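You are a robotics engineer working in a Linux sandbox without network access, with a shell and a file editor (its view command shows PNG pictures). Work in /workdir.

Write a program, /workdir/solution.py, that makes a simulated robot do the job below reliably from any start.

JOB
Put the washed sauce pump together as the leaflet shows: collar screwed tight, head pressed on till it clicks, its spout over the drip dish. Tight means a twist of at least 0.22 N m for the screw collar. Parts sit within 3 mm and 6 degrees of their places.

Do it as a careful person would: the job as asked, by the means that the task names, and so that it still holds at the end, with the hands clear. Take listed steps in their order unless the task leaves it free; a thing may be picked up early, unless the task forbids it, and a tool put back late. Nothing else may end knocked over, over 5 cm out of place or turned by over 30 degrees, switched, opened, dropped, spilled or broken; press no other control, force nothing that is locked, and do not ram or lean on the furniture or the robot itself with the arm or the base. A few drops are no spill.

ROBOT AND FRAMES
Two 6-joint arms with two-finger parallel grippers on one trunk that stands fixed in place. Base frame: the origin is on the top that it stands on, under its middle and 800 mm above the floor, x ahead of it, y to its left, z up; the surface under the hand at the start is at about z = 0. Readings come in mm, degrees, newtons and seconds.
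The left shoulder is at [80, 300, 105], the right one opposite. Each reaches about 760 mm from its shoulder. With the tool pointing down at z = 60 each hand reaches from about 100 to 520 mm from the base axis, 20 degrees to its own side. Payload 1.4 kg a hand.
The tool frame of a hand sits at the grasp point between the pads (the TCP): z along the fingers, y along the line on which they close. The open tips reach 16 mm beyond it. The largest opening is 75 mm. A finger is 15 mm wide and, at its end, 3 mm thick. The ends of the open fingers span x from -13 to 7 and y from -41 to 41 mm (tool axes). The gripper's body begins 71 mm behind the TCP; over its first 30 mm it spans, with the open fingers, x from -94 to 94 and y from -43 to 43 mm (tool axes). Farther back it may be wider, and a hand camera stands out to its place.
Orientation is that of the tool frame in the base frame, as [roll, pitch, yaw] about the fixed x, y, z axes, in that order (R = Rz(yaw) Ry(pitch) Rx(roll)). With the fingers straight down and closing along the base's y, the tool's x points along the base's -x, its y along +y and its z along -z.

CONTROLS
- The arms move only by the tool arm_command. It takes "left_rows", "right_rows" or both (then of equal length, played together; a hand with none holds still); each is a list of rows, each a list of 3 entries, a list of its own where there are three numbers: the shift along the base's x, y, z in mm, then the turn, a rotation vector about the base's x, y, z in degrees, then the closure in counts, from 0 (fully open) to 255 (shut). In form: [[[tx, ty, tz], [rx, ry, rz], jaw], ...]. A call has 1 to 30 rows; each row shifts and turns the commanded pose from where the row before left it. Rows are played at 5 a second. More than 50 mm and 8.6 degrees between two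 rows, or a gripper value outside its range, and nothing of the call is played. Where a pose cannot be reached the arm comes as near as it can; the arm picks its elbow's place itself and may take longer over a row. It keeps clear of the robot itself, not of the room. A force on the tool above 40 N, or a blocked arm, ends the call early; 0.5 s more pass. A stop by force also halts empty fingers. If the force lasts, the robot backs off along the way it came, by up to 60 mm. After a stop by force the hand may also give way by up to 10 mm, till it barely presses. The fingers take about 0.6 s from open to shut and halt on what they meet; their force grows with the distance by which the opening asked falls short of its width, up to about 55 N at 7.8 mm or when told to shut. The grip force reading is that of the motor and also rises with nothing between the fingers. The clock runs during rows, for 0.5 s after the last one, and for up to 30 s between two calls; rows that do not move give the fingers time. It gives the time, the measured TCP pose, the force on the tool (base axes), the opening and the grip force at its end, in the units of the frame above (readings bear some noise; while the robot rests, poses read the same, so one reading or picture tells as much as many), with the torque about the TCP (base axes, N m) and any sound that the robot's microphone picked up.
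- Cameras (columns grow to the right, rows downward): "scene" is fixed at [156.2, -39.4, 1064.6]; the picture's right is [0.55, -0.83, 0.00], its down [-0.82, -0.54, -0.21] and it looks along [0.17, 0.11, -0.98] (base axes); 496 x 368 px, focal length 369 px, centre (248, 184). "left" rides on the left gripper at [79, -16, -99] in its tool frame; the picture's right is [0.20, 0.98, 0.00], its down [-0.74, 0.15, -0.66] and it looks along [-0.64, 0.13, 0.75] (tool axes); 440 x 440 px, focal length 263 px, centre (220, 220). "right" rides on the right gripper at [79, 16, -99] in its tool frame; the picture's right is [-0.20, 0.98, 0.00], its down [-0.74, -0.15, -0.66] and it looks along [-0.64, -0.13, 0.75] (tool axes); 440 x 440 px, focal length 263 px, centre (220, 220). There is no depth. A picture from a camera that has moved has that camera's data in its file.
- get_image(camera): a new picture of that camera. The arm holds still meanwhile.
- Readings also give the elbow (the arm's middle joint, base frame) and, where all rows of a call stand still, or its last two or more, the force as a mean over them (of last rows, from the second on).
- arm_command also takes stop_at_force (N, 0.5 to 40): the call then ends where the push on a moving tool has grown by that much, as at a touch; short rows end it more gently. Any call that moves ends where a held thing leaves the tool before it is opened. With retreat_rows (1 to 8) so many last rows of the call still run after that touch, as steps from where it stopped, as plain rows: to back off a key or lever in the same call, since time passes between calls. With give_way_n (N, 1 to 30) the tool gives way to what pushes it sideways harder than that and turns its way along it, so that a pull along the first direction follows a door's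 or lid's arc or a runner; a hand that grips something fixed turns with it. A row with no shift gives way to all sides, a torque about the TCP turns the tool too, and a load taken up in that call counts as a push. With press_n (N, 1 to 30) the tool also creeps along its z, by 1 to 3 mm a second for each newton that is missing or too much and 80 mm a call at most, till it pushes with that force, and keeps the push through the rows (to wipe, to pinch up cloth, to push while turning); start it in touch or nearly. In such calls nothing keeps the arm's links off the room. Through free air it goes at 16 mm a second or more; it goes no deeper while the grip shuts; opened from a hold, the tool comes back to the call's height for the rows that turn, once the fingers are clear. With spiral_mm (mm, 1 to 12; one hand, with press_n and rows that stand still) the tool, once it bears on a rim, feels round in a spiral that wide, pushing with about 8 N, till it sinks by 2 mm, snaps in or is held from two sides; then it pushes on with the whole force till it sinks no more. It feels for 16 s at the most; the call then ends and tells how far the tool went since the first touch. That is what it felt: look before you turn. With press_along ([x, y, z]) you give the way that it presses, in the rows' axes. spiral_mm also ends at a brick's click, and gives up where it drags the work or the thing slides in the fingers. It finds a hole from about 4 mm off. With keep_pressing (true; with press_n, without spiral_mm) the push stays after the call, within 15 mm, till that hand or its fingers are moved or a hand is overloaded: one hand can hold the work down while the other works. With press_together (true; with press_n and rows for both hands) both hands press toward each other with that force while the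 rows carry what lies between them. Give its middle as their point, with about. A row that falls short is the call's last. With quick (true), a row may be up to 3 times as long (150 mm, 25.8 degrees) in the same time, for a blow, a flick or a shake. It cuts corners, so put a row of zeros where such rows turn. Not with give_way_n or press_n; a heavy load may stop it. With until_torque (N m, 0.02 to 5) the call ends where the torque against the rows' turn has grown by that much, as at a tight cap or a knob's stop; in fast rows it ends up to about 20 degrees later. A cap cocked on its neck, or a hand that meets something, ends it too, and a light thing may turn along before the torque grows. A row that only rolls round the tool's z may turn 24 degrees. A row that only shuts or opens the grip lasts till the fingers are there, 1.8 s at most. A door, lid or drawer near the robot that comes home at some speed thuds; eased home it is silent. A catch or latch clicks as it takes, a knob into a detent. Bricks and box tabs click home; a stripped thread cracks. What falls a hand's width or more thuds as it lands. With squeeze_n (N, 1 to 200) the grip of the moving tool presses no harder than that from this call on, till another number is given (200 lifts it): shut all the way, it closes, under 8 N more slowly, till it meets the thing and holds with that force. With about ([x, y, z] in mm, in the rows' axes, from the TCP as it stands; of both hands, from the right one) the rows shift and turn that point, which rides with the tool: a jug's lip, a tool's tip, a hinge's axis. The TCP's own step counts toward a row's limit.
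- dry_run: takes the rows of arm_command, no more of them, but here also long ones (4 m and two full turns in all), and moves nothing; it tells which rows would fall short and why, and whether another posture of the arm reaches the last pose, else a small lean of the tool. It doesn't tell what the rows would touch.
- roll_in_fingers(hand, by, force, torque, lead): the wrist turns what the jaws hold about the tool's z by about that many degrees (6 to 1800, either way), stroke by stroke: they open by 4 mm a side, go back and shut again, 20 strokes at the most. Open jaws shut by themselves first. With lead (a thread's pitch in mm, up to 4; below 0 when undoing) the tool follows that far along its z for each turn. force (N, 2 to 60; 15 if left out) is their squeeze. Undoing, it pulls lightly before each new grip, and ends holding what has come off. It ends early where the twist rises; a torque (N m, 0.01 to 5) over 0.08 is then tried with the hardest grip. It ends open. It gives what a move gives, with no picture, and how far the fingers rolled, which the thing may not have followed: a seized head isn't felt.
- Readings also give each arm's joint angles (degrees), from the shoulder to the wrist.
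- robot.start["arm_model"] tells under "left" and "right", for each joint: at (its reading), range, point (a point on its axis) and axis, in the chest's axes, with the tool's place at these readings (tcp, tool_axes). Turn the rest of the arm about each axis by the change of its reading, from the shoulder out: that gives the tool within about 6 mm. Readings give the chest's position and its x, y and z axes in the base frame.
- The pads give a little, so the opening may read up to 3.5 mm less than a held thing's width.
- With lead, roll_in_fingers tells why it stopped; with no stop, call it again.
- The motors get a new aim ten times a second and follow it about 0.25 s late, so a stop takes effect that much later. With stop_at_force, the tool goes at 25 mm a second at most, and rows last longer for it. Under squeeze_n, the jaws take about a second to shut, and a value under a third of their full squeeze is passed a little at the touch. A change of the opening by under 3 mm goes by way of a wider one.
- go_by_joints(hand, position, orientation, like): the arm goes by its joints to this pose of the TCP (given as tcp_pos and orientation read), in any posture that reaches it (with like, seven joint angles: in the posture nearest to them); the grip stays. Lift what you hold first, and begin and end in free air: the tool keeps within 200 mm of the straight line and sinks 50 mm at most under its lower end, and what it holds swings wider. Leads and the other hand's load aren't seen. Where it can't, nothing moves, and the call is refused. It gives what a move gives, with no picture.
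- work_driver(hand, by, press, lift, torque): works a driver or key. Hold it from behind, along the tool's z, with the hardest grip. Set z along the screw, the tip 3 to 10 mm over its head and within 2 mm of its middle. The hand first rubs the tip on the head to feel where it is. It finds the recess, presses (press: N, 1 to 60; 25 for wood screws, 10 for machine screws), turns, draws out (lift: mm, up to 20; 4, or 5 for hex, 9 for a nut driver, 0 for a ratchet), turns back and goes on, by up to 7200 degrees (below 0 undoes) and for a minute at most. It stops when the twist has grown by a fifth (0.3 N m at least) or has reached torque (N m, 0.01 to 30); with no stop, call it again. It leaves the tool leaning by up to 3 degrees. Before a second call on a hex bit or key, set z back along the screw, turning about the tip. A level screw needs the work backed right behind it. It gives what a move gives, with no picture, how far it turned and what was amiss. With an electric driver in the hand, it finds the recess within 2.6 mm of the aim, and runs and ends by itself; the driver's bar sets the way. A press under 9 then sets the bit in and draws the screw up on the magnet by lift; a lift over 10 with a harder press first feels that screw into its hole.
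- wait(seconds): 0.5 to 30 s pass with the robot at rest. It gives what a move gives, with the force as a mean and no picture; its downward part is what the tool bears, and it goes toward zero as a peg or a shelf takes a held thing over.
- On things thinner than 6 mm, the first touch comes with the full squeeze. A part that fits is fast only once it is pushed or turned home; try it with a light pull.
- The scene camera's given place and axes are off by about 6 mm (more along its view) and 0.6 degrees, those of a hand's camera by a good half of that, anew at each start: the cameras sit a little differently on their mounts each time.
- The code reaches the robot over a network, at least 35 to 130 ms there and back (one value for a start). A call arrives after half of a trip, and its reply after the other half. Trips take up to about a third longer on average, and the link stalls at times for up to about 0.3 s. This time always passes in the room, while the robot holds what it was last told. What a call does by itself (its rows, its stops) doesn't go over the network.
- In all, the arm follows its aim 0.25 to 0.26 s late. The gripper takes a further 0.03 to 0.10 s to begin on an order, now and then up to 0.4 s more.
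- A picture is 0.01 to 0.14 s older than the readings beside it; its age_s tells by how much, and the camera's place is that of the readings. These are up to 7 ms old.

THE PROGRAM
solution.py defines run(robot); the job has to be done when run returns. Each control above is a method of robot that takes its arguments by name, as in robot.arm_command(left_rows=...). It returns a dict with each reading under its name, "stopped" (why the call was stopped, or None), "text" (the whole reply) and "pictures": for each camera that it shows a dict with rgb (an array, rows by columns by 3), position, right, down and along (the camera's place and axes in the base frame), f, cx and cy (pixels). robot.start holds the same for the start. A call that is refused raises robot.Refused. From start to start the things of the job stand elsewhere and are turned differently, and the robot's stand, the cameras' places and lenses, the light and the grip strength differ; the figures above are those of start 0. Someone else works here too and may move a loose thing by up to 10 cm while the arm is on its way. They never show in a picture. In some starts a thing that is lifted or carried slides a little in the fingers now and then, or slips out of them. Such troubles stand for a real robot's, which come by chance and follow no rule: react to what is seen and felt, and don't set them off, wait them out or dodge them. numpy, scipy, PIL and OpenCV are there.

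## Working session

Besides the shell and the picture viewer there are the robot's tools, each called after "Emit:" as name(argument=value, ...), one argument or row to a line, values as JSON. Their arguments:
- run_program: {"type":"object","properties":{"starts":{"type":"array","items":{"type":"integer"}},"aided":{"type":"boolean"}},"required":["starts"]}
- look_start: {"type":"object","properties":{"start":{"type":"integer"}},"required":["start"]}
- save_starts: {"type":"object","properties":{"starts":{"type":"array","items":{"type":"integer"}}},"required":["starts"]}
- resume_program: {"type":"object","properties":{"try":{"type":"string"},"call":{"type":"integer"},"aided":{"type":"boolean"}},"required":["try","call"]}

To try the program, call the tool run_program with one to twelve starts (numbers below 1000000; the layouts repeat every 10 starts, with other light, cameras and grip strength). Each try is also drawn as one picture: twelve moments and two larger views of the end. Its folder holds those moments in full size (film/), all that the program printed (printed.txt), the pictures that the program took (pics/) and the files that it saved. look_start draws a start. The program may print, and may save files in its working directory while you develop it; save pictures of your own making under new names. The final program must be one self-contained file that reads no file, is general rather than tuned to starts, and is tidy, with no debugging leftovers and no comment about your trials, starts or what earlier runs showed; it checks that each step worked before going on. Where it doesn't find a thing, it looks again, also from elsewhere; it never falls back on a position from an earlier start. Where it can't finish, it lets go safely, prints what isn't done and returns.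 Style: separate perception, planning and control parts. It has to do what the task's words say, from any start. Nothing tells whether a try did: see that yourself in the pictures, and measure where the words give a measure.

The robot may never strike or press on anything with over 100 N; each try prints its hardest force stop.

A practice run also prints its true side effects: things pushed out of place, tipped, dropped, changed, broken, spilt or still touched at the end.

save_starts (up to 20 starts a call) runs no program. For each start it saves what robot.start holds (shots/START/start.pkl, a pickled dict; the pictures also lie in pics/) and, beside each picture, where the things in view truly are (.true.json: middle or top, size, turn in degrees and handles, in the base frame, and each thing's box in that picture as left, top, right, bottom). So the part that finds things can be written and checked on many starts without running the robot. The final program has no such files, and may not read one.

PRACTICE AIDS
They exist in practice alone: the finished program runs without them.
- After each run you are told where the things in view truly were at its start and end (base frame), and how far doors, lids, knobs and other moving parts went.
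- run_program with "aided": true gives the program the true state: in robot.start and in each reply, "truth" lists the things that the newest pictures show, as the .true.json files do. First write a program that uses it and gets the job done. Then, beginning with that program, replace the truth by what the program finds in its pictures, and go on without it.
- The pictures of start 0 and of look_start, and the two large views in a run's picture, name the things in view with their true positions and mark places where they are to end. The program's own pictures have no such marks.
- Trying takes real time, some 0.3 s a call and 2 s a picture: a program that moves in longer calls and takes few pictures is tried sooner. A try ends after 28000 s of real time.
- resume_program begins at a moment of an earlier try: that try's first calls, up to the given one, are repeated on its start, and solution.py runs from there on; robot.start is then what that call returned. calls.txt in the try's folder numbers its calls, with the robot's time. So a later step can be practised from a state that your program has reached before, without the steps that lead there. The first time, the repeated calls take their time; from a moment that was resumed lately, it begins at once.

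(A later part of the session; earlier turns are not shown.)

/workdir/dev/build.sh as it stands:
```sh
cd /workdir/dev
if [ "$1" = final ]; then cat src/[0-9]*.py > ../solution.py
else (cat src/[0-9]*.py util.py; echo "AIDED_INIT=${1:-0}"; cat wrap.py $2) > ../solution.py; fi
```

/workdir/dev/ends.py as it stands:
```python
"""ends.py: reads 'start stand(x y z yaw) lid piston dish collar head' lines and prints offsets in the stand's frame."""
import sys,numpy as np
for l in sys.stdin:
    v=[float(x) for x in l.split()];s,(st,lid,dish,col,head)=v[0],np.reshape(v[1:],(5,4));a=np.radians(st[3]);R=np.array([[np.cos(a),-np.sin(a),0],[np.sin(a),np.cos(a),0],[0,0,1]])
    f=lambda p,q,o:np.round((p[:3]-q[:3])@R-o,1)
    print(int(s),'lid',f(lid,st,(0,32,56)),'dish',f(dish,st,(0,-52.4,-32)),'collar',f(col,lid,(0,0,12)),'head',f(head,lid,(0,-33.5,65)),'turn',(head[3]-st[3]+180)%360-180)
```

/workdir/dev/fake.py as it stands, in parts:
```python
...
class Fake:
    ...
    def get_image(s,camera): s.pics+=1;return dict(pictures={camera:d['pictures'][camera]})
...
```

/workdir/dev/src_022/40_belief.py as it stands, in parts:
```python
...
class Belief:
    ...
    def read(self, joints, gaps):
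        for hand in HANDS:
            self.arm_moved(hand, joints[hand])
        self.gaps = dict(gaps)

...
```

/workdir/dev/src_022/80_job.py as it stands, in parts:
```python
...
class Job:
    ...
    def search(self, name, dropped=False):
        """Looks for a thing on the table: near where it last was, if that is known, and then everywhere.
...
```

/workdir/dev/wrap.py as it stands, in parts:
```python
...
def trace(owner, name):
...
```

```bash
cd /workdir && for r in runs/012_start3[0-9] runs/013_start4* runs/016_start5* runs/022*; do echo "== $r $(cat $r/printed.txt | head -c 60)"; tail -12 $r/trace.txt | grep -E "truth (stand|lid|piston|collar|head)" | tail -5 | sed 's/^ *[0-9]* *[0-9]* *truth//' | awk '{printf "%s | ", $0} END {print ""}' | sed 's/belief off ([^)]*)//g; s/\.0,/,/g; s/\.0\]/]/g' | cut -c1-420; done | tail -70
```

```text
== runs/012_start30 
 stand [311, -138, 97] -103.0 2  rel (306.6 -132.8 49.8)(2.1 0.3)-103 |  lid [343, -147, 152] -103.0 2  rel (0.0 32.2 90.5)(-0.6 -0.5)1 |  piston [342, -149, 179] -125.0 2  rel (0.1 -0.1 60.1)(0.3 0.7)0 |  collar [343, -148, 165] -177.0 2  rel (0.4 0.1 16.8)(0.1 -0.2)120 |  head [310, -142, 217] -104.0 3  rel (-0.4 34.7 150.4)(0.3 0.9)-0 | 
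== runs/012_start31 
 stand [233, -109, 96] 23.0 2  rel (225.5 -104.5 47.8)(3.0 0.8)24 |  lid [221, -83, 153] 22.0 2  rel (-0.7 31.7 90.4)(-0.5 0.1)-0 |  piston [221, -85, 180] -33.0 5  rel (0.2 0.1 60.3)(-0.7 0.1)-0 |  collar [221, -83, 165] 82.0 2  rel (0.3 0.5 17.0)(-0.4 0.1)50 |  head [235, -119, 213] 24.0 7  rel (-0.1 32.4 152.7)(6.0 -2.6)0 | 
== runs/012_start32 
 stand [340, -125, 98] -128.0 3  rel (337.5 -119.5 49.3)(2.8 -0.3)-129 |  lid [365, -148, 153] -129.0 3  rel (0.8 32.3 91.8)(0.2 -0.1)-180 |  piston [364, -150, 180] -11.0 3  rel (-0.2 0.1 59.9)(-0.3 -0.7)0 |  collar [365, -148, 165] 133.0 3  rel (-0.2 0.1 17.4)(0.7 -0.3)-51 |  head [337, -133, 219] -127.0 5  rel (1.6 34.4 153.4)(0.7 0.5)-0 | 
== runs/012_start34 Stopped: the ball is not where it was. Not done: fit the bal
 stand [313, -106, 98] 174.0 2  rel (304.9 -107.8 49.7)(0.6 1.7)173 |  lid [311, -138, 153] 173.0 2  rel (-0.2 32.4 90.9)(-0.2 0.2)179 |  piston [572, 33, 86] 144.0 0  rel (567.6 27.1 48.2)(0.0 -0.8)-0 |  collar [308, 50, 64] 124.0 0  rel (277.7 52.3 54.5)(-0.4 0.9)-0 |  head [312, 297, 62] -78.0 4  rel (341.9 299.5 46.6)(-2.7 4.4)-79 | 
== runs/012_start35 
 stand [325, -211, 96] -27.0 3  rel (325.4 -211.3 47.8)(2.1 0.3)-29 |  lid [339, -187, 153] 152.0 3  rel (0.1 31.8 91.0)(0.0 -0.2)0 |  piston [340, -190, 180] 65.0 5  rel (-0.0 0.1 59.8)(-0.2 0.1)-0 |  collar [340, -188, 166] -108.0 3  rel (-0.3 0.3 17.4)(0.4 0.9)29 |  head [325, -223, 213] -26.0 7  rel (1.8 29.0 153.1)(4.1 2.8)-2 | 
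== runs/012_start36 
 stand [251, -130, 98] -90.0 0  rel (251.0 -133.6 48.5)(-0.1 0.1)-90 |  lid [284, -130, 154] -90.0 0  rel (-0.4 32.9 90.6)(-0.1 -0.1)180 |  piston [284, -129, 180] 131.0 0  rel (0.1 0.1 60.0)(-0.3 0.3)-0 |  collar [284, -130, 166] -164.0 0  rel (-0.2 0.1 16.8)(0.6 -0.5)-150 |  head [251, -129, 219] -91.0 3  rel (-1.5 32.2 152.5)(-1.6 0.7)-1 | 
== runs/012_start38 
 stand [255, -137, 98] -88.0 0  rel (271.1 -132.3 49.7)(-0.5 -0.1)-86 |  lid [287, -136, 154] 91.0 0  rel (0.3 32.4 90.4)(-0.3 0.2)-1 |  piston [287, -136, 180] 27.0 0  rel (0.0 0.0 60.0)(0.0 0.0)0 |  collar [287, -136, 166] -41.0 0  rel (0.1 -0.1 16.9)(-0.4 1.1)0 |  head [254, -137, 219] -89.0 3  rel (1.2 30.6 153.0)(-7.9 -0.3)-0 | 
== runs/012_start39 
 stand [232, -123, 98] -94.0 0  rel (223.0 -124.0 48.7)(-0.4 0.1)-95 |  lid [263, -125, 154] -95.0 0  rel (-0.1 32.6 90.8)(0.1 0.1)-180 |  piston [263, -126, 180] 160.0 0  rel (-0.1 -0.3 60.2)(1.0 -0.4)-0 |  collar [263, -125, 166] -41.0 0  rel (0.3 0.0 16.9)(0.9 -0.1)-60 |  head [230, -122, 218] -96.0 1  rel (0.2 34.2 152.4)(0.4 -0.1)-0 | 
== runs/013_start40 Stopped: neither hand can take the dish to its place. Not do
 stand [314, -145, 97] -97.0 2  rel (307.9 -140.8 47.5)(2.1 0.3)-96 |  lid [509, 227, 68] 60.0 5  rel (499.5 230.9 53.3)(-1.4 4.0)60 |  piston [470, -85, 86] -155.0 0  rel (464.0 -81.2 49.0)(0.2 0.1)0 |  collar [283, 19, 63] 178.0 12  rel (277.2 23.8 53.8)(10.6 -4.2)-0 |  head [370, 205, 80] 0.0 1  rel (362.9 241.1 63.7)(0.6 -3.1)0 | 
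== runs/013_start41 
 stand [233, -108, 96] 24.0 2  rel (227.5 -105.8 48.4)(2.2 0.4)25 |  lid [221, -82, 153] 23.0 2  rel (-0.4 31.8 90.9)(-0.2 -0.1)-0 |  piston [221, -84, 180] -51.0 2  rel (0.0 -0.1 60.1)(0.2 -0.4)-0 |  collar [221, -83, 165] 61.0 2  rel (-0.1 0.1 17.0)(-0.0 0.3)30 |  head [233, -117, 216] 22.0 1  rel (0.6 28.6 151.9)(-1.7 -1.4)-2 | 
== runs/013_start42 
 stand [340, -125, 98] -128.0 3  rel (333.8 -121.1 49.2)(3.8 -0.4)-128 |  lid [365, -147, 153] -129.0 3  rel (0.2 32.6 91.5)(0.2 -0.0)180 |  piston [365, -149, 180] -15.0 3  rel (0.5 0.1 60.7)(0.2 0.8)-0 |  collar [365, -148, 165] 135.0 3  rel (0.7 0.7 16.6)(0.7 0.9)-49 |  head [339, -131, 219] -128.0 6  rel (-0.7 33.9 153.6)(-0.1 -0.4)-0 | 
== runs/013_start43 
 stand [355, -119, 98] -25.0 0  rel (353.7 -120.6 49.0)(0.2 0.1)-26 |  lid [368, -90, 154] 155.0 0  rel (0.0 31.7 90.7)(-0.1 -0.0)-0 |  piston [368, -91, 180] -121.0 0  rel (-0.3 -0.4 60.6)(1.0 -1.3)-0 |  collar [368, -90, 166] 22.0 0  rel (-0.1 0.0 17.0)(-0.5 0.4)60 |  head [354, -121, 218] -25.0 2  rel (-0.7 30.7 152.6)(0.0 0.7)0 | 
== runs/013_start44 
 stand [313, -106, 98] 174.0 2  rel (304.5 -107.1 49.1)(0.9 1.2)174 |  lid [312, -139, 153] 173.0 2  rel (-0.5 32.8 90.9)(-0.4 0.0)180 |  piston [312, -139, 180] 96.0 1  rel (0.0 -0.1 60.4)(0.8 -0.1)0 |  collar [312, -139, 166] 98.0 2  rel (-0.5 0.3 17.0)(-0.1 -0.2)-10 |  head [317, -106, 217] 173.0 1  rel (-0.8 33.1 153.2)(0.8 0.1)0 | 
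== runs/013_start45 
 stand [324, -208, 97] -28.0 1  rel (324.6 -209.0 48.5)(1.0 -0.5)-29 |  lid [338, -181, 153] 151.0 1  rel (0.7 32.9 90.6)(-0.3 0.0)-0 |  piston [337, -182, 180] 63.0 1  rel (0.2 0.0 60.4)(-0.2 0.7)-0 |  collar [338, -181, 165] 170.0 1  rel (-0.3 -0.2 17.1)(0.5 0.1)-60 |  head [322, -213, 217] -28.0 2  rel (0.4 33.1 152.7)(0.9 1.2)1 | 
== runs/013_start46 Stopped: the head is not where it was. Not done: fit the hea
 stand [251, -130, 98] -90.0 0  rel (251.2 -133.7 48.4)(-0.6 -0.4)-90 |  lid [283, -130, 154] -91.0 0  rel (-0.7 32.0 90.5)(-0.1 0.1)180 |  piston [284, -130, 181] 55.0 0  rel (0.1 0.1 59.9)(-0.6 0.4)-0 |  collar [283, -130, 166] -114.0 0  rel (-0.4 -0.0 17.2)(0.7 0.1)-99 |  head [218, 150, 66] -163.0 169  rel (209.5 175.2 50.4)(-3.1 1.6)16 | 
== runs/013_start47 
 stand [340, -168, 98] -142.0 2  rel (341.9 -163.5 48.6)(1.6 -1.0)-141 |  lid [359, -196, 153] -142.0 2  rel (-0.1 32.4 90.9)(-0.4 0.1)180 |  piston [358, -198, 180] -52.0 2  rel (0.0 -0.3 60.3)(1.1 0.3)0 |  collar [358, -196, 165] 103.0 2  rel (-0.1 -0.1 17.0)(0.6 0.1)-80 |  head [337, -173, 218] -141.0 3  rel (0.3 34.5 152.9)(0.4 0.6)0 | 
== runs/013_start48 
 stand [255, -137, 98] -88.0 0  rel (270.1 -132.9 49.9)(-0.1 -0.2)-87 |  lid [287, -137, 154] 92.0 0  rel (-0.0 32.6 90.8)(-0.1 0.0)0 |  piston [286, -137, 180] 38.0 0  rel (0.1 -0.0 60.2)(0.2 0.2)0 |  collar [287, -137, 166] -45.0 0  rel (-0.2 0.1 16.9)(-0.7 0.3)0 |  head [253, -137, 218] -90.0 1  rel (-2.1 34.5 151.8)(0.5 1.0)0 | 
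== runs/013_start49 
 stand [232, -123, 98] -94.0 0  rel (223.9 -124.2 48.6)(-0.1 -0.4)-95 |  lid [263, -125, 154] -95.0 0  rel (0.2 31.8 90.5)(-0.2 -0.1)180 |  piston [263, -126, 180] 125.0 0  rel (-0.0 0.1 60.5)(-0.3 -0.1)0 |  collar [263, -125, 166] -74.0 0  rel (0.2 -0.1 17.1)(0.8 -0.4)-100 |  head [229, -123, 218] -96.0 2  rel (1.2 31.3 152.4)(-0.2 0.8)-1 | 
== runs/016_start50 
 stand [314, -145, 97] -97.0 2  rel (308.9 -140.9 48.6)(2.3 -0.1)-98 |  lid [345, -151, 152] -98.0 2  rel (-0.0 32.3 90.3)(-0.3 -0.1)1 |  piston [345, -153, 179] 171.0 2  rel (-0.4 0.0 60.2)(-1.6 -0.4)0 |  collar [345, -152, 165] 161.0 2  rel (-0.2 0.1 17.1)(-0.4 0.0)110 |  head [312, -150, 217] -99.0 3  rel (0.6 32.6 152.3)(0.2 0.7)-1 | 
== runs/016_start51 Stopped: the collar does not screw down. Not done: screw the
 stand [233, -108, 96] 24.0 2  rel (227.0 -107.1 48.5)(1.5 0.5)26 |  lid [220, -83, 153] 24.0 2  rel (-0.4 32.1 90.5)(-0.5 -0.0)-1 |  piston [226, -85, 180] -126.0 12  rel (0.2 -0.2 61.4)(1.1 0.9)0 |  collar [224, -83, 180] -42.0 178  rel (-0.6 -4.1 33.1)(-0.8 -1.5)-164 |  head [270, 257, 80] 0.0 1  rel (256.0 292.0 63.7)(0.5 -1.7)1 | 
== runs/016_start52 Stopped: the collar is not where it was. Not done: fit the c
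 stand [341, -125, 98] -128.0 3  rel (333.5 -119.3 48.4)(2.3 -0.4)-128 |  lid [365, -147, 153] -128.0 3  rel (-0.1 32.8 90.8)(-0.2 0.0)-180 |  piston [367, -144, 180] -23.0 5  rel (0.7 0.6 60.5)(-3.9 4.3)-0 |  collar [384, -100, 164] 70.0 177  rel (0.0 0.0 26.0)(0.0 0.0)-70 |  head [321, 202, 80] 1.0 1  rel (314.1 238.9 64.3)(1.0 -1.6)-0 | 
== runs/016_start53 
 stand [355, -119, 98] -25.0 0  rel (352.3 -121.1 48.8)(0.3 0.2)-25 |  lid [368, -91, 154] 155.0 0  rel (0.2 32.4 90.2)(-0.3 -0.2)0 |  piston [369, -91, 180] -78.0 0  rel (0.6 -0.2 60.3)(-0.4 0.2)-0 |  collar [368, -91, 166] 22.0 0  rel (0.0 0.0 17.4)(-0.4 0.2)59 |  head [355, -121, 218] -24.0 2  rel (0.3 33.4 152.1)(0.4 0.4)1 | 
== runs/016_start54 
 stand [313, -106, 98] 174.0 2  rel (305.9 -110.8 50.5)(0.5 1.4)173 |  lid [311, -139, 153] 173.0 2  rel (1.0 32.0 89.3)(-0.6 0.3)179 |  piston [312, -139, 180] 93.0 2  rel (0.2 -0.3 61.0)(-0.4 0.0)-0 |  collar [311, -139, 166] 154.0 2  rel (0.0 0.3 17.2)(0.4 0.5)40 |  head [318, -107, 219] 171.0 5  rel (0.5 32.2 151.5)(-1.6 -1.4)1 | 
== runs/016_start55 
 stand [325, -212, 96] -27.0 3  rel (326.6 -210.6 47.3)(3.7 0.3)-27 |  lid [340, -187, 153] 153.0 3  rel (0.5 32.0 90.3)(-0.4 -0.0)-1 |  piston [340, -191, 180] 66.0 4  rel (-0.4 -0.8 60.6)(-0.3 -0.2)0 |  collar [340, -188, 166] -156.0 3  rel (-0.4 -0.1 17.3)(-0.4 0.2)-9 |  head [325, -223, 215] -25.0 6  rel (0.8 31.3 152.2)(0.4 2.2)-1 | 
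== runs/016_start56 
 stand [251, -130, 98] -90.0 0  rel (250.1 -132.2 48.6)(-0.3 -0.3)-90 |  lid [283, -130, 154] -90.0 0  rel (0.3 32.7 91.0)(-0.1 0.2)180 |  piston [283, -131, 180] 95.0 0  rel (0.6 0.4 60.2)(1.6 0.5)0 |  collar [283, -130, 166] -93.0 0  rel (0.3 0.2 16.5)(0.6 0.4)-80 |  head [250, -130, 219] -92.0 3  rel (1.3 32.5 152.7)(-1.0 0.1)-1 | 
== runs/016_start57 Stopped: the collar does not sit right. Not done: fit the co
 stand [340, -168, 98] -142.0 2  rel (340.9 -162.9 48.9)(1.8 -0.7)-141 |  lid [359, -196, 153] -142.0 2  rel (-0.1 32.3 90.9)(-0.1 0.1)180 |  piston [359, -199, 180] -44.0 3  rel (0.0 0.0 60.0)(0.0 0.0)0 |  collar [359, -200, 180] 142.0 178  rel (-1.6 -3.1 32.5)(-0.9 0.8)-157 |  head [318, 151, 80] 0.0 1  rel (315.9 188.0 63.7)(1.2 -1.3)1 | 
== runs/016_start58 
 stand [255, -137, 98] -88.0 0  rel (268.9 -132.4 49.0)(0.1 0.2)-86 |  lid [287, -137, 154] -88.0 0  rel (0.8 32.4 91.1)(0.1 0.4)-180 |  piston [287, -137, 180] 39.0 0  rel (-0.2 0.6 59.9)(-1.5 0.1)0 |  collar [287, -137, 166] -43.0 0  rel (1.0 -0.2 16.4)(0.4 0.3)-180 |  head [254, -137, 217] -89.0 1  rel (-0.6 33.5 152.6)(1.1 0.1)0 | 
== runs/016_start59 
 stand [232, -123, 98] -94.0 0  rel (223.7 -123.5 48.8)(-0.0 -0.2)-95 |  lid [263, -125, 154] -95.0 0  rel (0.1 32.7 90.7)(-0.2 0.1)-180 |  piston [263, -126, 180] 113.0 0  rel (0.3 0.4 59.9)(0.1 0.8)0 |  collar [263, -125, 166] 0.0 0  rel (0.3 0.2 16.9)(0.7 -0.1)-40 |  head [230, -124, 218] -94.0 2  rel (1.2 32.3 152.6)(-0.1 -0.6)0 | 
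== runs/022_start60 
 stand [314, -146, 97] -97.0 2  rel (310.7 -140.4 48.2)(2.1 0.1)-97 |  lid [345, -152, 152] 82.0 2  rel (0.5 31.9 90.7)(-0.1 0.0)180 |  piston [345, -154, 179] 177.0 2  rel (-0.4 0.1 60.3)(0.1 0.3)-0 |  collar [345, -152, 165] -169.0 2  rel (0.2 -0.2 16.9)(0.3 0.4)-60 |  head [312, -151, 217] -98.0 4  rel (1.7 33.2 152.2)(-0.2 0.7)-1 | 
== runs/022_start63 
 stand [355, -119, 98] -25.0 0  rel (353.2 -119.6 49.4)(0.5 0.1)-25 |  lid [368, -90, 154] 155.0 0  rel (0.5 32.3 90.3)(-0.3 -0.2)-1 |  piston [367, -91, 180] -42.0 0  rel (0.4 -0.6 60.2)(-2.3 -0.9)0 |  collar [368, -90, 166] -19.0 0  rel (0.4 0.3 16.5)(0.0 0.6)20 |  head [354, -121, 218] -25.0 2  rel (0.7 33.2 151.1)(0.0 0.5)-0 | 
== runs/022_start64 
 stand [313, -106, 98] 174.0 2  rel (306.4 -108.0 49.4)(0.7 1.2)173 |  lid [311, -139, 153] 173.0 2  rel (-0.0 33.1 90.3)(-0.8 -0.3)179 |  piston [312, -140, 180] 112.0 2  rel (0.2 -0.0 60.1)(-0.3 0.5)-0 |  collar [312, -139, 166] 97.0 2  rel (-0.2 0.5 16.8)(-0.3 0.2)-10 |  head [316, -107, 217] 174.0 2  rel (-0.6 34.3 152.3)(-0.6 0.5)2 | 
== runs/022_start65 
 stand [325, -212, 96] -27.0 3  rel (325.5 -210.0 47.6)(3.6 0.3)-27 |  lid [340, -187, 153] 152.0 3  rel (0.2 32.3 91.0)(0.0 -0.3)-0 |  piston [339, -190, 180] 96.0 3  rel (0.4 -0.8 60.8)(-0.0 -1.4)-0 |  collar [340, -188, 166] 169.0 3  rel (-0.4 0.1 17.2)(-0.1 0.3)-60 |  head [324, -222, 216] -28.0 3  rel (1.1 32.0 152.1)(0.2 -0.2)-2 | 
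```

```bash
cd /workdir && cat > solution.py <<'E'
def run(robot):
    seen = {}
    for x in robot.start.get("truth", []): seen[x["name"]] = x
    for c in ("scene", "left", "right"):
        for x in robot.get_image(camera=c).get("truth", []): seen[x["name"]] = x
    for n, x in seen.items():
        if any(k in n for k in ("pump", "piston", "collar", "dish")): print(n, x["centre"], x.get("yaw"), x.get("tilt"), x.get("foot_top_z"))
E
grep -n get_image runs/023_start76/calls.txt | tail -3
```

```text
376:376 801.1 s get_image
377:377 801.3 s get_image
380:380 806.7 s get_image
```

Emit:
resume_program(
  try="023_start76",
  call=380,
  aided=true,
)

```text
start 76: the program ran to its end; ended at 807 s after 3 calls; force stops 0; side effects: none; picture: runs/024_start76/film.png
truly, at the start (base frame, mm): sauce pump stand middle [252.0, -130.0, 98.0], turned -90.0 degrees; pump lid middle [360.0, 145.0, 69.0], turned -90.0 degrees; pump barrel middle [437.0, -91.0, 92.0], turned 108.0 degrees; return spring middle [184.0, 97.0, 74.0], turned -106.0 degrees; piston middle [475.0, 17.0, 86.0], turned 68.0 degrees; drip dish middle [199.0, 231.0, 62.0], turned -12.0 degrees; screw collar middle [204.0, 15.0, 64.0], turned -90.0 degrees; pump head middle [270.0, 155.0, 80.0], turned 0.0 degrees; tongs middle [457.0, 339.0, 63.0], turned -2.0 degrees; bun bottom middle [321.0, -367.0, 28.0]; dial middle [240.0, 350.0, 96.0], turned to 0.0 degrees (shut 0.0, open 355.0); kitchen timer middle [240.0, 350.0, 65.0], turned -65.0 degrees; bun bottom middle [218.0, -368.0, 28.0]; tomato slice middle [345.0, -480.0, 22.0]; part-fried beef patty middle [597.0, -378.0, 68.0]; pump drying board middle [292.0, 90.0, 66.0], turned -90.0 degrees
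truly, at the end (base frame, mm): sauce pump stand middle [251.0, -130.0, 98.0], turned -90.0 degrees; pump lid middle [284.0, -130.0, 154.0], turned -90.0 degrees; piston middle [282.0, -131.0, 181.0], turned 57.0 degrees; drip dish middle [200.0, -130.0, 66.0], turned 91.0 degrees; screw collar middle [284.0, -130.0, 166.0], turned -103.0 degrees; pump head middle [247.0, -133.0, 217.0], turned -89.0 degrees; dial middle [240.0, 350.0, 96.0], turned to 0.0 degrees (shut 0.0, open 355.0); pump drying board middle [292.0, 90.0, 66.0], turned -90.0 degrees; kitchen timer middle [240.0, 350.0, 65.0], turned -65.0 degrees; bun bottom middle [321.0, -367.0, 28.0]; tongs middle [457.0, 339.0, 63.0], turned -2.0 degrees; sauce pump leaflet middle [610.0, 35.0, 181.0], turned -90.0 degrees; tomato slice middle [345.0, -480.0, 22.0]; tomato slice middle [210.0, -494.0, 22.0]
truly, parts that move: dial turns from 0 (shut) to 355 (open) degrees: 0 at the start, 0 to 0 on the way, 0 at the end; drip tray slides from 0 (shut) to 85 (open) mm: 0 at the start, 0 to 0 on the way, 0 at the end
sauce pump stand [251.0, -130.0, 98.0] -90.0 0 [48.0, 148.0]
pump lid [284.0, -130.0, 154.0] -90.0 0 [139.0, 168.0]
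pump barrel [284.0, -131.0, 127.0] 67.0 0 [83.0, 171.0]
piston [282.0, -131.0, 181.0] 57.0 4 [142.0, 219.0]
drip dish [200.0, -130.0, 66.0] 91.0 0 [56.0, 76.0]
screw collar [284.0, -130.0, 166.0] -103.0 0 [156.0, 176.0]
pump head [247.0, -133.0, 217.0] -89.0 1 [200.0, 234.0]
pump drying board [292.0, 90.0, 66.0] -90.0 0 [48.0, 84.0]
sauce pump leaflet [610.0, 35.0, 181.0] -90.0 0 [48.0, 313.0]
```

```bash
cd /workdir/dev && sh build.sh final && md5sum ../solution.py; cat x_res.py; ls ../runs/022_start63 | head -30; python - <<'E'
import re,glob,numpy as np
for r in sorted(glob.glob('/workdir/runs/01[36]_start*')+glob.glob('/workdir/runs/022_*')):
    L=open(r+'/trace.txt').read().splitlines()[-14:]
    d={}
    for l in L:
        m=re.search(r'truth (\w+) .*belief off \(([^)]*)\) rel \(([^)]*)\)',l)
        if m: d[m[1]]=(np.array(m[2].split(),float),np.array(m[3].split(),float))
    if 'head' in d and abs(d['head'][1][2]-152)<4: print(r[-11:],'head-lid err',np.round(d['head'][0]-d['lid'][0],1),'head-collar',np.round(d['head'][0]-d['collar'][0],1),'rel',d['head'][1]-(0,32,152))
E
```

```text
44fee67273c8b07c84a261a0069d0f58  ../solution.py

def _run(job):
    load_state(job, '/workdir/runs/013_start46/state_head.pkl'); B, A = job.belief, job.arms
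    B.read({h: read_joints(job.robot.start, h) for h in HANDS}, {h: job.robot.start[h + '_finger_gap'] for h in HANDS})
    for h in HANDS: A.rest(h); A.opening[h] = B.gaps[h]
    B.put('head', standing(230, 150, 54), spread(1, 1))
    try:
        job.search('head', True); job.persist(job.fit, 'head'); job.persist(job.aim_spout)
    except Trouble as t: print('Stopped', t)
    job.finish()
Job.run = _run
_init = Job.__init__
def _i(job, r):
    r.start['pictures'].setdefault('scene', dict(right=(1, 0, 0), down=(0, 1, 0), along=(0, 0, 1), position=(0, 0, 0))); _init(job, r)
Job.__init__ = _i
calls.txt
film
film.png
ov
pics
printed.txt
raw
solution.py
state_ball.pkl
state_barrel.pkl
state_collar.pkl
state_dish.pkl
state_head.pkl
state_lid.pkl
state_piston.pkl
state_spring.pkl
tape.pkl
trace.txt
013_start41 head-lid err [ 3.  -0.6 -0.4] head-collar [ 3.  -1.3 -0.9] rel [ 0.6 -3.4 -0.1]
013_start42 head-lid err [ 1.   0.5 -0.8] head-collar [ 1.  -0.7 -0.9] rel [-0.7  1.9  1.6]
013_start43 head-lid err [-1.  -0.4 -0.2] head-collar [-1.1 -0.4 -0.7] rel [-0.7 -1.3  0.6]
013_start44 head-lid err [ 0.1 -0.6  0.4] head-collar [ 0.4 -0.7  0.9] rel [-0.8  1.1  1.2]
013_start45 head-lid err [-0.5  1.3 -1.1] head-collar [-0.1  1.5 -1.7] rel [0.4 1.1 0.7]
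013_start47 head-lid err [ 0.4 -0.7 -0.9] head-collar [-0.5 -0.1 -1.4] rel [0.3 2.5 0.9]
013_start48 head-lid err [ 1.9  0.2 -1.5] head-collar [ 1.7  0.  -1.9] rel [-2.1  2.5 -0.2]
013_start49 head-lid err [-0.3  0.3 -0.2] head-collar [-0.5  0.1 -0.8] rel [ 1.2 -0.7  0.4]
016_start50 head-lid err [ 0.   1.  -1.1] head-collar [-0.2  0.2 -0.7] rel [0.6 0.6 0.3]
016_start53 head-lid err [-0.3 -0.2 -0.4] head-collar [-0.5 -0.2 -1.3] rel [0.3 1.4 0.1]
016_start54 head-lid err [-1.2  0.2 -0.7] head-collar [-1.5  0.1 -0.4] rel [ 0.5  0.2 -0.5]
016_start55 head-lid err [ 0.   1.2 -0.4] head-collar [ 0.3  0.8 -0.1] rel [ 0.8 -0.7  0.2]
016_start56 head-lid err [-0.8  0.1 -0.8] head-collar [-0.7 -0.3 -0.9] rel [1.3 0.5 0.7]
016_start58 head-lid err [ 0.5 -0.9 -0.1] head-collar [ 0.3 -1.9  0. ] rel [-0.6  1.5  0.6]
016_start59 head-lid err [-1.   0.6 -0.2] head-collar [-0.9  0.3 -0.6] rel [1.2 0.3 0.6]
022_start60 head-lid err [ 1.  -0.4 -1.3] head-collar [ 0.7 -0.2 -0.7] rel [1.7 1.2 0.2]
022_start63 head-lid err [ 0.4  0.8 -1.5] head-collar [-0.1  0.8 -1.5] rel [ 0.7  1.2 -0.9]
022_start64 head-lid err [-0.6 -0.6  0.6] head-collar [ 0.3 -0.8  1.3] rel [-0.6  2.3  0.3]
022_start65 head-lid err [ 0.8  1.1 -2. ] head-collar [ 1.1  0.6 -1.7] rel [1.1 0.  0.1]
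```

```bash
cd /workdir/dev && cat src/40_belief.py; sed -n '/fit head/,$p' ../runs/022_start63/trace.txt | cut -c1-200 | sed -n '1,200p' | grep -n "" | sed -n '20,110p'
```

```text
# =====================================================================================
# Perception: one Kalman filter for the arms' errors, the cameras and the things
# =====================================================================================

OFFSET, SAG, WANDER, BASE, TIP = (slice(6 * i, 6 * i + 6) for i in range(5))
WANDER_SIZE = rad([0.15, 0.12, 0.12, 0.15, 0.15, 0.15])
ARM_USUAL = np.r_[np.zeros(6), rad([0, 0.05, 0.08, 0.22, 0.75, 0]), np.zeros(9), rad([0, -0.7, 0]), 0, 0, -1, 0, 0, 0]
ARM_DOUBT = np.r_[rad([1.3, 1.1, 1.2, 2.5, 2.0, 3.0]), rad([0.01, 0.05, 0.1, 0.25, 0.4, 0.3]), WANDER_SIZE,
                  [2.0] * 3, rad([0.25, 0.35, 0.2]), [0.7] * 3, rad([0.2] * 3)]


class Belief:
    """A tree of frames with their joint uncertainty. A hand's frame is its true tool pose."""

    def __init__(self, joints, scene_camera):
        self.joints, self.gaps = dict(joints), dict.fromkeys(HANDS, FULL_OPENING)
        self.value, self.slot, self.parent, self.P = {}, {}, {}, np.zeros((0, 0))
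        for hand in HANDS:
            self.put(hand, ARM_USUAL.copy(), np.diag(ARM_DOUBT ** 2))
            self.put(hand + " camera", MOUNT[hand], spread(2.7, 0.3), hand)
        self.put("scene camera", scene_camera, spread((6, 6, 10), 0.65))

    def put(self, name, value, covariance, parent=None):
        """Sets a frame anew, relative to its parent."""
        if name not in self.slot:
            self.slot[name] = slice(len(self.P), len(self.P) + len(covariance))
            self.P = np.pad(self.P, (0, len(covariance)))
        slot = self.slot[name]
        self.P[slot], self.P[:, slot] = 0, 0
        self.P[slot, slot] = covariance
        self.value[name], self.parent[name] = value, parent

    def drop(self, name):
        self.value.pop(name, None)

    def things(self):
        return [name for name in SHAPES if name in self.value and self.root(name) in self.value]

    def root(self, name):
        """The hand that carries a frame, else the thing that it rests on in the end."""
        return name if self.parent[name] is None else self.root(self.parent[name])

    def tool(self, hand, q):
        """The true tool pose at these readings, and how it depends on the arm's errors."""
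        errors = self.value[hand]
        load = gravity_torques(*chain(hand, q))
        points, axes, tool = chain(hand, q + errors[OFFSET] + errors[SAG] * load + errors[WANDER])
        by_joint = np.vstack([np.cross(axes, tool.p - points).T, axes.T])
        J = np.hstack([by_joint, by_joint * load, by_joint, carry_twist(tool.p - ARM_BASE[hand]),
                       np.kron(np.eye(2), tool.R)])
        return tool.nudged(J[:, BASE] @ errors[BASE] + J[:, TIP] @ errors[TIP]), J

    def frame(self, name):
        """A frame's pose, and its twist for a change of the state."""
        if name is None:
            return Pose(), np.zeros((6, len(self.P)))
        above, J = self.frame(self.parent[name])
        if name in HANDS:
            pose, J[:, self.slot[name]] = self.tool(name, self.joints[name])
            return pose, J
        pose = above @ self.value[name]
        J = carry_twist(pose.p - above.p) @ J
        J[:, self.slot[name]] += np.kron(np.eye(2), above.R)
        return pose, J

    def pose(self, name):
        return self.frame(name)[0]

    def relative(self, name, other):
        """Both poses, and the twist of the first against the second for a change of the state."""
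        (pose, J), (base, J_base) = self.frame(name), self.frame(other)
        return pose, base, J - carry_twist(pose.p - base.p) @ J_base

    def doubt(self, name, other, point=(0, 0, 0)):
        """The covariance of a point of one frame against another frame."""
        pose, _, J = self.relative(name, other)
        J = carry_twist(pose.R @ point) @ J
        return J @ self.P @ J.T

    def readings_for(self, hand, tool):
        """The joint readings at which the tool truly has this pose."""
        q = inverse(hand, tool)[0]
        for _ in range(4):
            q = inverse(hand, forward(hand, q).nudged(tool.twist_from(self.tool(hand, q)[0])))[0]
        return q

    def learn(self, J, information, pull):
        PJ = self.P @ J.T
        gain = PJ @ np.linalg.inv(np.eye(len(J)) + information @ J @ PJ)
        change = gain @ pull
        self.P -= gain @ information @ PJ.T
        self.P = (self.P + self.P.T) / 2
        for name, value in self.value.items():
            step = change[self.slot[name]]
            self.value[name] = value.nudged(step) if isinstance(value, Pose) else value + step

    def measure(self, J, errors, deviations):
        weights = 1 / np.asarray(deviations, float) ** 2
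        self.learn(np.atleast_2d(J), np.diag(weights), weights * errors)

    def loosen(self, name, covariance, point=(0, 0, 0)):
        """Allows for a thing having moved about one of its points."""
        A = carry_twist(-self.value[name].R @ point)
        self.P[self.slot[name], self.slot[name]] += A @ covariance @ A.T

    def attach(self, name, parent):
        """From now on the frame moves with that parent."""
        pose, above, J = self.relative(name, parent)
        F = np.eye(len(self.P))
        F[self.slot[name]] = np.kron(np.eye(2), above.R.T) @ J
        self.P = F @ self.P @ F.T
        self.value[name], self.parent[name] = above.inv() @ pose, parent

    def clasp(self, name, hand, point, squared):
        """The pads have centred a point of the thing between them, and laid the `squared` axes of it parallel."""
        self.attach(name, hand)
        self.loosen(name, spread((0.6, 3, 0.4), (3, 1, 3) if squared else 1), point)
        held, J = self.value[name], np.zeros((6, len(self.P)))
        J[:, self.slot[name]] = carry_twist(held.R @ point)
        self.measure(J[1], -held(point)[1], [0.35])
        for axis in squared:
            direction = self.value[name].R[:, axis]
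            self.measure(np.cross(direction, (0, 1, 0)) @ J[3:], -direction[1], [rad(0.7)])

    def wander_slots(self, hand):
        return np.arange(len(self.P))[self.slot[hand]][WANDER]

    def arm_moved(self, hand, q):
        """New readings: the part of the joints' error that wanders fades with the way gone."""
        way = np.abs(q - self.joints[hand])
        kept = np.exp(-way.max() / rad(60) - np.minimum(way / rad(6), 0.25))
        slots = self.wander_slots(hand)
        self.value[hand][WANDER] *= kept
        self.P[slots] *= kept[:, None]
        self.P[:, slots] *= kept
        self.P[slots, slots] += (1 - kept ** 2) * WANDER_SIZE ** 2
        self.joints[hand] = q

    def read(self, joints, gaps):
        for hand in HANDS:
            self.arm_moved(hand, joints[hand])
        self.gaps = dict(gaps)

    def blockers(self, camera, but=None):
        """All that can hide something from a camera, each with a margin for its doubt."""
        found = [(SHAPES[name], self.pose(name), -0.4) for name in self.things() if name != but]
        found.append((RISER, Pose(self.pose("board").p), -4.0))
        for hand in HANDS:
            found.append((gripper_shape(round(self.gaps[hand])), self.pose(hand), 1.0 if hand == camera else 5.0))
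            if hand != camera:
                found += [(LINK_SHAPE, pose, 0.0) for pose in link_poses(hand, self.joints[hand])]
        return found

    def see_fingers(self, picture):
        hand = picture.camera
        tool, camera, J = self.relative(hand, hand + " camera")
        held = [(SHAPES[name], self.pose(name), 1.5) for name in self.things() if self.root(name) == hand]
        outline = Outline(picture, camera, finger_outline(self.gaps[hand]), tool, held)
        if len(outline) > 20:
            match = fit_outlines([outline], J @ self.P @ J.T)
            if match.support > 0.6:
                self.learn(J, match.information / 2, match.pull / 2)

    def see_board_roughly(self, picture):
        """Updates loosely from a picture of the board's blue alone. Gives the number of edge points that fit."""
        pose, camera, J = self.relative("board", picture.camera + " camera")
        outline = Outline(picture, camera, BOARD_PLATE, pose, self.blockers(picture.camera, "board"))
        if len(outline) < 40:
            return 0
        match = fit_outlines([outline], J @ self.P @ J.T, 1.5)
        if match.support < 0.3 or match.pinned < 6:
            return 0
        self.learn(J, match.information / 20, match.pull / 20)
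        return match.support * match.count

    def matches(self, picture, names, *doubts):
        """How the things, moved as one with the first, fit the picture under each of the state's covariances.

        Gives nothing if too little of them is in view.
        """
        pose, camera, J = self.relative(names[0], picture.camera + " camera")
        shown = [name for name in names if picture.inside(camera.local(self.pose(name)(SHAPES[name].middle)), -150)]
        outlines = [Outline(picture, camera, SHAPES[name], self.pose(name), self.blockers(picture.camera, name), pose.p)
                    for name in shown]
        if sum(map(len, outlines)) < 12:
            return []
        choices = [[outline for outline in outlines if len(outline)]]
        if names[0] in CLOSE_UPS and norm(pose.p - camera.p) < 200:
            blockers = self.blockers(picture.camera, names[0])
            choices = [[Outline(picture, camera, shape, pose, blockers)] for shape in CLOSE_UPS[names[0]]]
        return [max((fit_outlines(outlines, J @ P @ J.T) for outlines in choices), key=lambda match: match.support)
                for P in doubts]

    def follow(self, picture, name, upset):
        """Takes it that a thing has been upset, with all that rests on it, if the picture clearly speaks for that.

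        Where the stand seems to have moved, the camera's arm may as well be further off than thought.
        """
        upset_belief = copy.deepcopy(self)
        upset_belief.loosen(name, *upset)
        if name == "stand" and picture.camera in HANDS:
            slots = self.wander_slots(picture.camera)
            upset_belief.P[slots, slots] += (2.5 * WANDER_SIZE) ** 2
        names = [name] + [thing for thing in self.things() if thing != name and self.root(thing) == name]
        with suppress(ValueError):
            match, rival = self.matches(picture, names, self.P, upset_belief.P)
            if rival.surpasses(max(match.support + 0.1, 0.6)) and rival.pinned > 2.5:
                self.P = upset_belief.P
                self.learn(self.relative(name, picture.camera + " camera")[2], rival.information / 4, rival.pull / 4)

    def see(self, picture, name):
        """Updates from how a thing lies in the picture, near where it is thought to be.

        Gives the match, False if the thing is not there, and None if too little of it is in view to tell.
        """
        for match in self.matches(picture, [name], self.P):
            if not match.surpasses(0.5):
                return False
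            if match.pinned > 2.5:
                self.learn(self.relative(name, picture.camera + " camera")[2], match.information, match.pull)
                return match
        return None

    def see_stem(self, picture):
        """Updates from the two sides of the seated piston's stem, faint as they are."""
        for match in self.matches(picture, ["piston"], self.P):
            if match.surpasses(0.38):
                self.learn(self.relative("piston", picture.camera + " camera")[2], match.information, match.pull)

    def look(self, picture, upsets=None):
        """Updates from a picture, the big things first. `upsets` tells how some of them may have been moved."""
        for name, upset in (upsets or {}).items():
            self.follow(picture, name, upset)
        return {name: self.see(picture, name) for name in sorted(self.things(), key=lambda name: -SHAPES[name].extent)}


LINK_SHAPE = Shape().drum(48, -30, 280)


def link_poses(hand, q):
    """Frames along the upper arm and the forearm."""
    points = chain(hand, q)[0]
    return [Pose(a, swing(UP, unit(b - a))) for a, b in ((points[1], points[2]), (points[2], points[4]))]
20:368  806    . r 21 at (371.4 -99.2 261.3) lag (-0.8 2.1 -0.4) (-0.3 0.1 0.2) F (0.4 1.4 0.5) T (0.01 -0.02 -0.02) gap 37.6 56.1   
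21:368  806   -> bring None head@(-1.8 1.4 30.9)(-0.4 0.0)0 
22:368  806   post_observer head@(-1.8 1.4 30.9)(-0.4 0.0)0 13 0
23:368  806    plan_view left head . . .
24:369  809    . l 15 at (384.1 19.5 311.0) lag (2.6 1.5 0.3) (0.2 0.0 0.4) F (-0.9 0.6 -1.8) T (-0.02 -0.01 0.03) gap 75.0 0.0   
25:369  809   -> post_observer [right,left] head@(-1.8 1.3 30.8)(-0.5 0.1)0 
26:370  809   look r lid:0.72/39 head:0.66/100 pist:NO coll:NO
27:371  809   UPSET stand (-1.4 1.5 -0.4) (-1.0 -1.3 0.9)
28:371  809   look l lid:0.86/42 head:0.78/49 coll:0.82/82
29:371  809   enter head@(4.4 -2.7 31.7)(0.6 1.8)1 13 0 [right,left]
30:371  809    align head@(4.4 -2.7 31.7)(0.6 1.8)1 20.00 [right,left]
31:372  813     . r 12 at (365.8 -93.9 248.5) lag (-1.9 0.4 -1.2) (-0.4 0.5 -0.2) F (-1.2 -0.7 -1.6) T (-0.01 0.02 0.04) gap 37.6 56.3   
32:373  813     look r lid:0.81/43 head:0.60/99 pist:NO coll:0.67/70
33:374  813     look l lid:0.90/42 head:0.69/36 coll:0.85/79
34:375  817     . r 11 at (367.2 -89.7 249.7) lag (-0.4 1.2 0.2) (-0.0 0.1 0.4) F (-1.2 -1.2 -1.6) T (0.05 0.09 0.03) gap 37.6 56.4   
35:376  820     . r 11 at (368.2 -90.9 249.6) lag (0.6 0.1 0.0) (0.1 -0.3 -0.0) F (1.8 1.0 0.5) T (-0.02 -0.02 -0.02) gap 37.6 56.4   
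36:376  820    -> align None head@(0.6 0.4 20.0)(0.2 -0.2)0 
37:376  820    sink head@(0.6 0.4 20.0)(0.2 -0.2)0 5 9
38:377  822     . r 11 at (369.3 -91.0 238.4) lag (1.8 -0.2 4.0) (0.3 -0.8 -0.1) F (-0.2 0.5 1.6) T (-0.03 0.03 -0.02) gap 37.6 56.2   
39:377  822    -> sink True head@(1.9 0.9 8.8)(0.6 -0.5)-0 
40:377  822   -> enter None head@(1.9 0.9 8.8)(0.6 -0.5)-0 
41:377  822   press_head head@(1.9 0.9 8.8)(0.6 -0.5)-0 [right,left]
42:378  825    . r 10 at (367.6 -90.7 235.5) lag (8.6 3.1 18.3) (2.3 -4.0 -0.7) F (0.1 0.1 4.1) T (-0.03 -0.02 0.01) gap 37.6 56.3   
43:378  825    bear (-0.01 0.08 -5.00) => (-0.10 -0.10 -4.10) (0.03 0.00 -0.01)
44:379  828    . r 10 at (366.6 -91.1 232.0) lag (22.8 10.7 41.4) (6.3 -9.3 -1.8) F (-0.1 0.2 7.6) T (-0.01 -0.02 -0.01) gap 37.6 56.5   
45:379  828    bear (-0.01 0.15 -10.00) => (0.10 -0.20 -7.60) (0.01 -0.00 0.01)
46:380  830    . r 10 at (364.4 -90.9 226.1) lag (39.0 20.8 60.6) (9.5 -15.0 -2.3) F (1.2 0.0 12.7) T (0.02 -0.07 -0.03) gap 37.6 56.1   snap
47:380  830    bear (-0.02 0.21 -14.00) => (-1.20 -0.00 -12.70) (-0.02 0.01 0.03)
48:381  834    . r 14 at (367.5 -90.8 229.9) lag (3.1 0.1 3.9) (0.5 -1.0 -0.3) F (0.6 1.2 0.7) T (-0.01 -0.06 0.00) gap 37.6 56.2   
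49:382  834    look r lid:0.93/43 head:0.67/99 pist:NO coll:0.65/95
50:383  834    look l lid:0.88/42 head:0.68/25 pist:NO coll:0.76/79
51:383  834   -> press_head None head@(0.6 -1.0 0.6)(-0.5 0.3)0 
52:383  834   release head@(0.6 -1.0 0.6)(-0.5 0.3)0
53:384  837    . r 6 at (365.9 -91.4 227.8) lag (1.1 -0.1 1.5) (0.4 -0.5 -0.1) F (0.2 -0.4 0.1) T (-0.03 -0.01 0.00) gap 62.1 0.0   
54:385  840    . r 14 at (339.4 -92.0 250.5) lag (-0.2 -0.3 -0.4) (-0.4 0.3 -0.1) F (-1.9 -4.4 -3.5) T (0.00 -0.01 -0.01) gap 62.1 0.0   
55:385  840   -> release None head 
56:386  840   look r lid:0.83/53 head:0.78/114~(0.5 -0.1 -1.0 0.4) pist:NO coll:0.81/94
57:387  840   look l lid:0.86/42 head:NO coll:0.80/79
58:387  840  -> insert None head 
59:387  840   truth stand [355.0, -119.0, 98.0] -25.0 0 belief off (-0.6 -1.8 1.7) rel (354.3 -120.2 49.7)(0.6 0.0)-25
60:387  840   truth lid [368.0, -90.0, 154.0] 155.0 0 belief off (0.6 -2.3 0.8) rel (0.5 32.3 90.3)(-0.3 -0.3)-1
61:387  840   truth barrel [368.0, -90.0, 127.0] 48.0 0 belief off (0.5 -2.9 1.2) rel (0.1 -0.8 -56.1)(-0.2 0.2)-0
62:387  840   truth ball [368.0, -90.0, 94.0] 9.0 21
63:387  840   truth spring [367.0, -90.0, 123.0] 29.0 0
64:387  840   truth piston [367.0, -90.0, 180.0] -64.0 0 belief off (1.9 -1.9 1.9) rel (0.4 -0.6 60.2)(-2.6 -1.0)0
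65:387  840   truth dish [334.0, -165.0, 66.0] -24.0 0 belief off (-1.5 -3.6 -0.6) rel (1.0 -52.9 6.2)(-0.1 -0.6)0
66:387  840   truth collar [368.0, -90.0, 166.0] -19.0 0 belief off (1.1 -2.1 0.8) rel (0.3 0.5 16.5)(-0.2 0.6)20
67:387  840   truth head [343.0, -113.0, 218.0] -47.0 3 belief off (1.6 -0.5 0.6) rel (0.7 34.1 151.9)(-0.5 0.7)-24
68:387  840   truth board [344.0, 155.0, 66.0] -96.0 0 belief off (0.8 -0.7 0.1) rel (344.8 154.3 48.1)(0.1 0.1)-96
69:387  840 aim_spout
70:387  840  fit head
71:387  840    truth stand [355.0, -119.0, 98.0] -25.0 0 belief off (-0.6 -1.8 1.7) rel (354.3 -120.2 49.7)(0.6 0.0)-25
72:387  840    truth lid [368.0, -90.0, 154.0] 155.0 0 belief off (0.6 -2.3 0.8) rel (0.5 32.3 90.3)(-0.3 -0.3)-1
73:387  840    truth barrel [368.0, -90.0, 127.0] 48.0 0 belief off (0.5 -2.9 1.2) rel (0.1 -0.8 -56.1)(-0.2 0.2)-0
74:387  840    truth ball [368.0, -90.0, 94.0] 9.0 21
75:387  840    truth spring [367.0, -90.0, 123.0] 29.0 0
76:387  840    truth piston [367.0, -90.0, 180.0] -64.0 0 belief off (1.9 -1.9 1.9) rel (0.4 -0.6 60.2)(-2.6 -1.0)0
77:387  840    truth dish [334.0, -165.0, 66.0] -24.0 0 belief off (-1.5 -3.6 -0.6) rel (1.0 -52.9 6.2)(-0.1 -0.6)0
78:387  840    truth collar [368.0, -90.0, 166.0] -19.0 0 belief off (1.1 -2.1 0.8) rel (0.3 0.5 16.5)(-0.2 0.6)20
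79:387  840    truth head [343.0, -113.0, 218.0] -47.0 3 belief off (1.6 -0.5 0.6) rel (0.7 34.1 151.9)(-0.5 0.7)-24
80:387  840    truth board [344.0, 155.0, 66.0] -96.0 0 belief off (0.8 -0.7 0.1) rel (344.8 154.3 48.1)(0.1 0.1)-96
81:387  840  inspect head . 1.50
82:388  844   . l 15 at (276.4 303.8 390.1) lag (2.1 0.1 0.8) (0.3 -0.4 -0.6) F (0.5 -1.3 1.0) T (0.03 0.00 -0.02) gap 75.0 0.0   
83:388  844   plan_view right head . .
84:389  847   . r 11 at (367.8 -108.3 260.3) lag (-0.6 -0.2 3.2) (0.3 -0.7 -0.1) F (-1.7 -0.1 -1.1) T (-0.02 0.02 -0.03) gap 74.9 0.0   
85:390  847   look r stan:0.92/12 lid:0.83/42 head:0.75/114~(-0.4 -0.7 -0.8 1.7) dish:0.70/63 coll:0.73/88
86:390  847  -> inspect True 
87:390  847  plan_transfer head .
88:390  847  -> plan_transfer [right m14.7 w39 b4 lean-36,None] 0.1s
89:390  847  take head right m14.7 w39 b4 lean-36
90:391  850   . r 9 at (335.9 -99.6 275.4) lag (1.4 0.9 0.1) (0.5 0.0 -0.3) F (0.3 1.2 1.2) T (0.01 0.00 -0.04) gap 60.6 0.1   
91:392  850   look r boar:0.86/102 stan:0.61/64~(-0.1 2.0 0.3 0.3) lid:NO head:0.83/114~(0.1 -1.1 -0.5 0.2) pist:NO coll:NO
92:393  854   . r 14 at (352.4 -95.2 248.8) lag (-0.1 -0.1 0.6) (0.2 -0.1 0.1) F (-0.3 -1.6 -1.4) T (0.00 -0.01 0.00) gap 60.6 0.2   
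93:394  854   look r boar:0.89/93 stan:0.60/67 lid:NO head:0.77/116 pist:NO coll:NO
94:395  857   . r 10 at (363.6 -92.1 229.4) lag (-0.9 0.2 0.1) (-0.1 0.1 -0.2) F (-1.1 -0.6 -0.9) T (0.02 -0.01 0.00) gap 60.6 0.1   
95:396  859   . r 5 at (363.8 -92.1 229.5) lag (-0.7 0.2 0.2) (-0.0 -0.0 -0.2) F (-1.2 -0.5 0.0) T (0.03 0.02 0.00) gap 37.6 58.3   
96:397  862  . r 14 at (364.5 -93.4 229.6) lag (0.2 0.4 0.3) (-0.1 -0.2 -0.4) F (2.0 1.8 2.2) T (-0.01 0.00 -0.04) gap 37.6 57.5   
97:398  862  look r boar:0.74/96 lid:0.74/68 head:0.74/105 coll:0.56/94
98:399  865  . r 6 at (363.9 -93.3 229.5) lag (0.4 0.6 1.1) (0.2 -0.4 -0.1) F (-0.5 0.1 -0.5) T (0.05 -0.04 -0.03) gap 37.6 57.7   
99:400  865  look r boar:0.73/102 lid:0.78/68 head:0.80/106 pist:NO coll:0.55/94
100:400  865  release head@(0.6 0.8 1.4)(0.6 -0.4)-0
101:401  867   . r 6 at (363.1 -93.6 228.2) lag (-0.6 0.5 -0.3) (0.1 -0.1 -0.1) F (-0.7 -0.3 0.1) T (0.01 -0.04 0.04) gap 61.4 0.0   
102:402  870   . r 14 at (346.9 -106.1 257.3) lag (0.3 -0.8 0.6) (-0.1 0.0 -0.1) F (0.2 0.1 0.2) T (0.00 0.02 0.01) gap 61.4 0.0   
103:402  870  -> release None head 
104:403  870  look r boar:0.75/114 stan:0.83/48 lid:0.85/68 head:0.72/116~(0.0 0.4 -0.9 0.8) coll:0.84/95
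105:403  870  inspect head . 1.50
106:403  870   plan_view right head . .
107:404  873   . r 8 at (381.9 -105.8 268.5) lag (-0.6 1.1 1.3) (0.0 -0.2 0.3) F (-3.6 -2.2 -4.8) T (0.00 -0.03 0.05) gap 74.9 0.1   
108:405  873   look r stan:0.89/37 head:0.69/116 coll:0.74/65
109:405  873  -> inspect True 
110:405  873 finish
```

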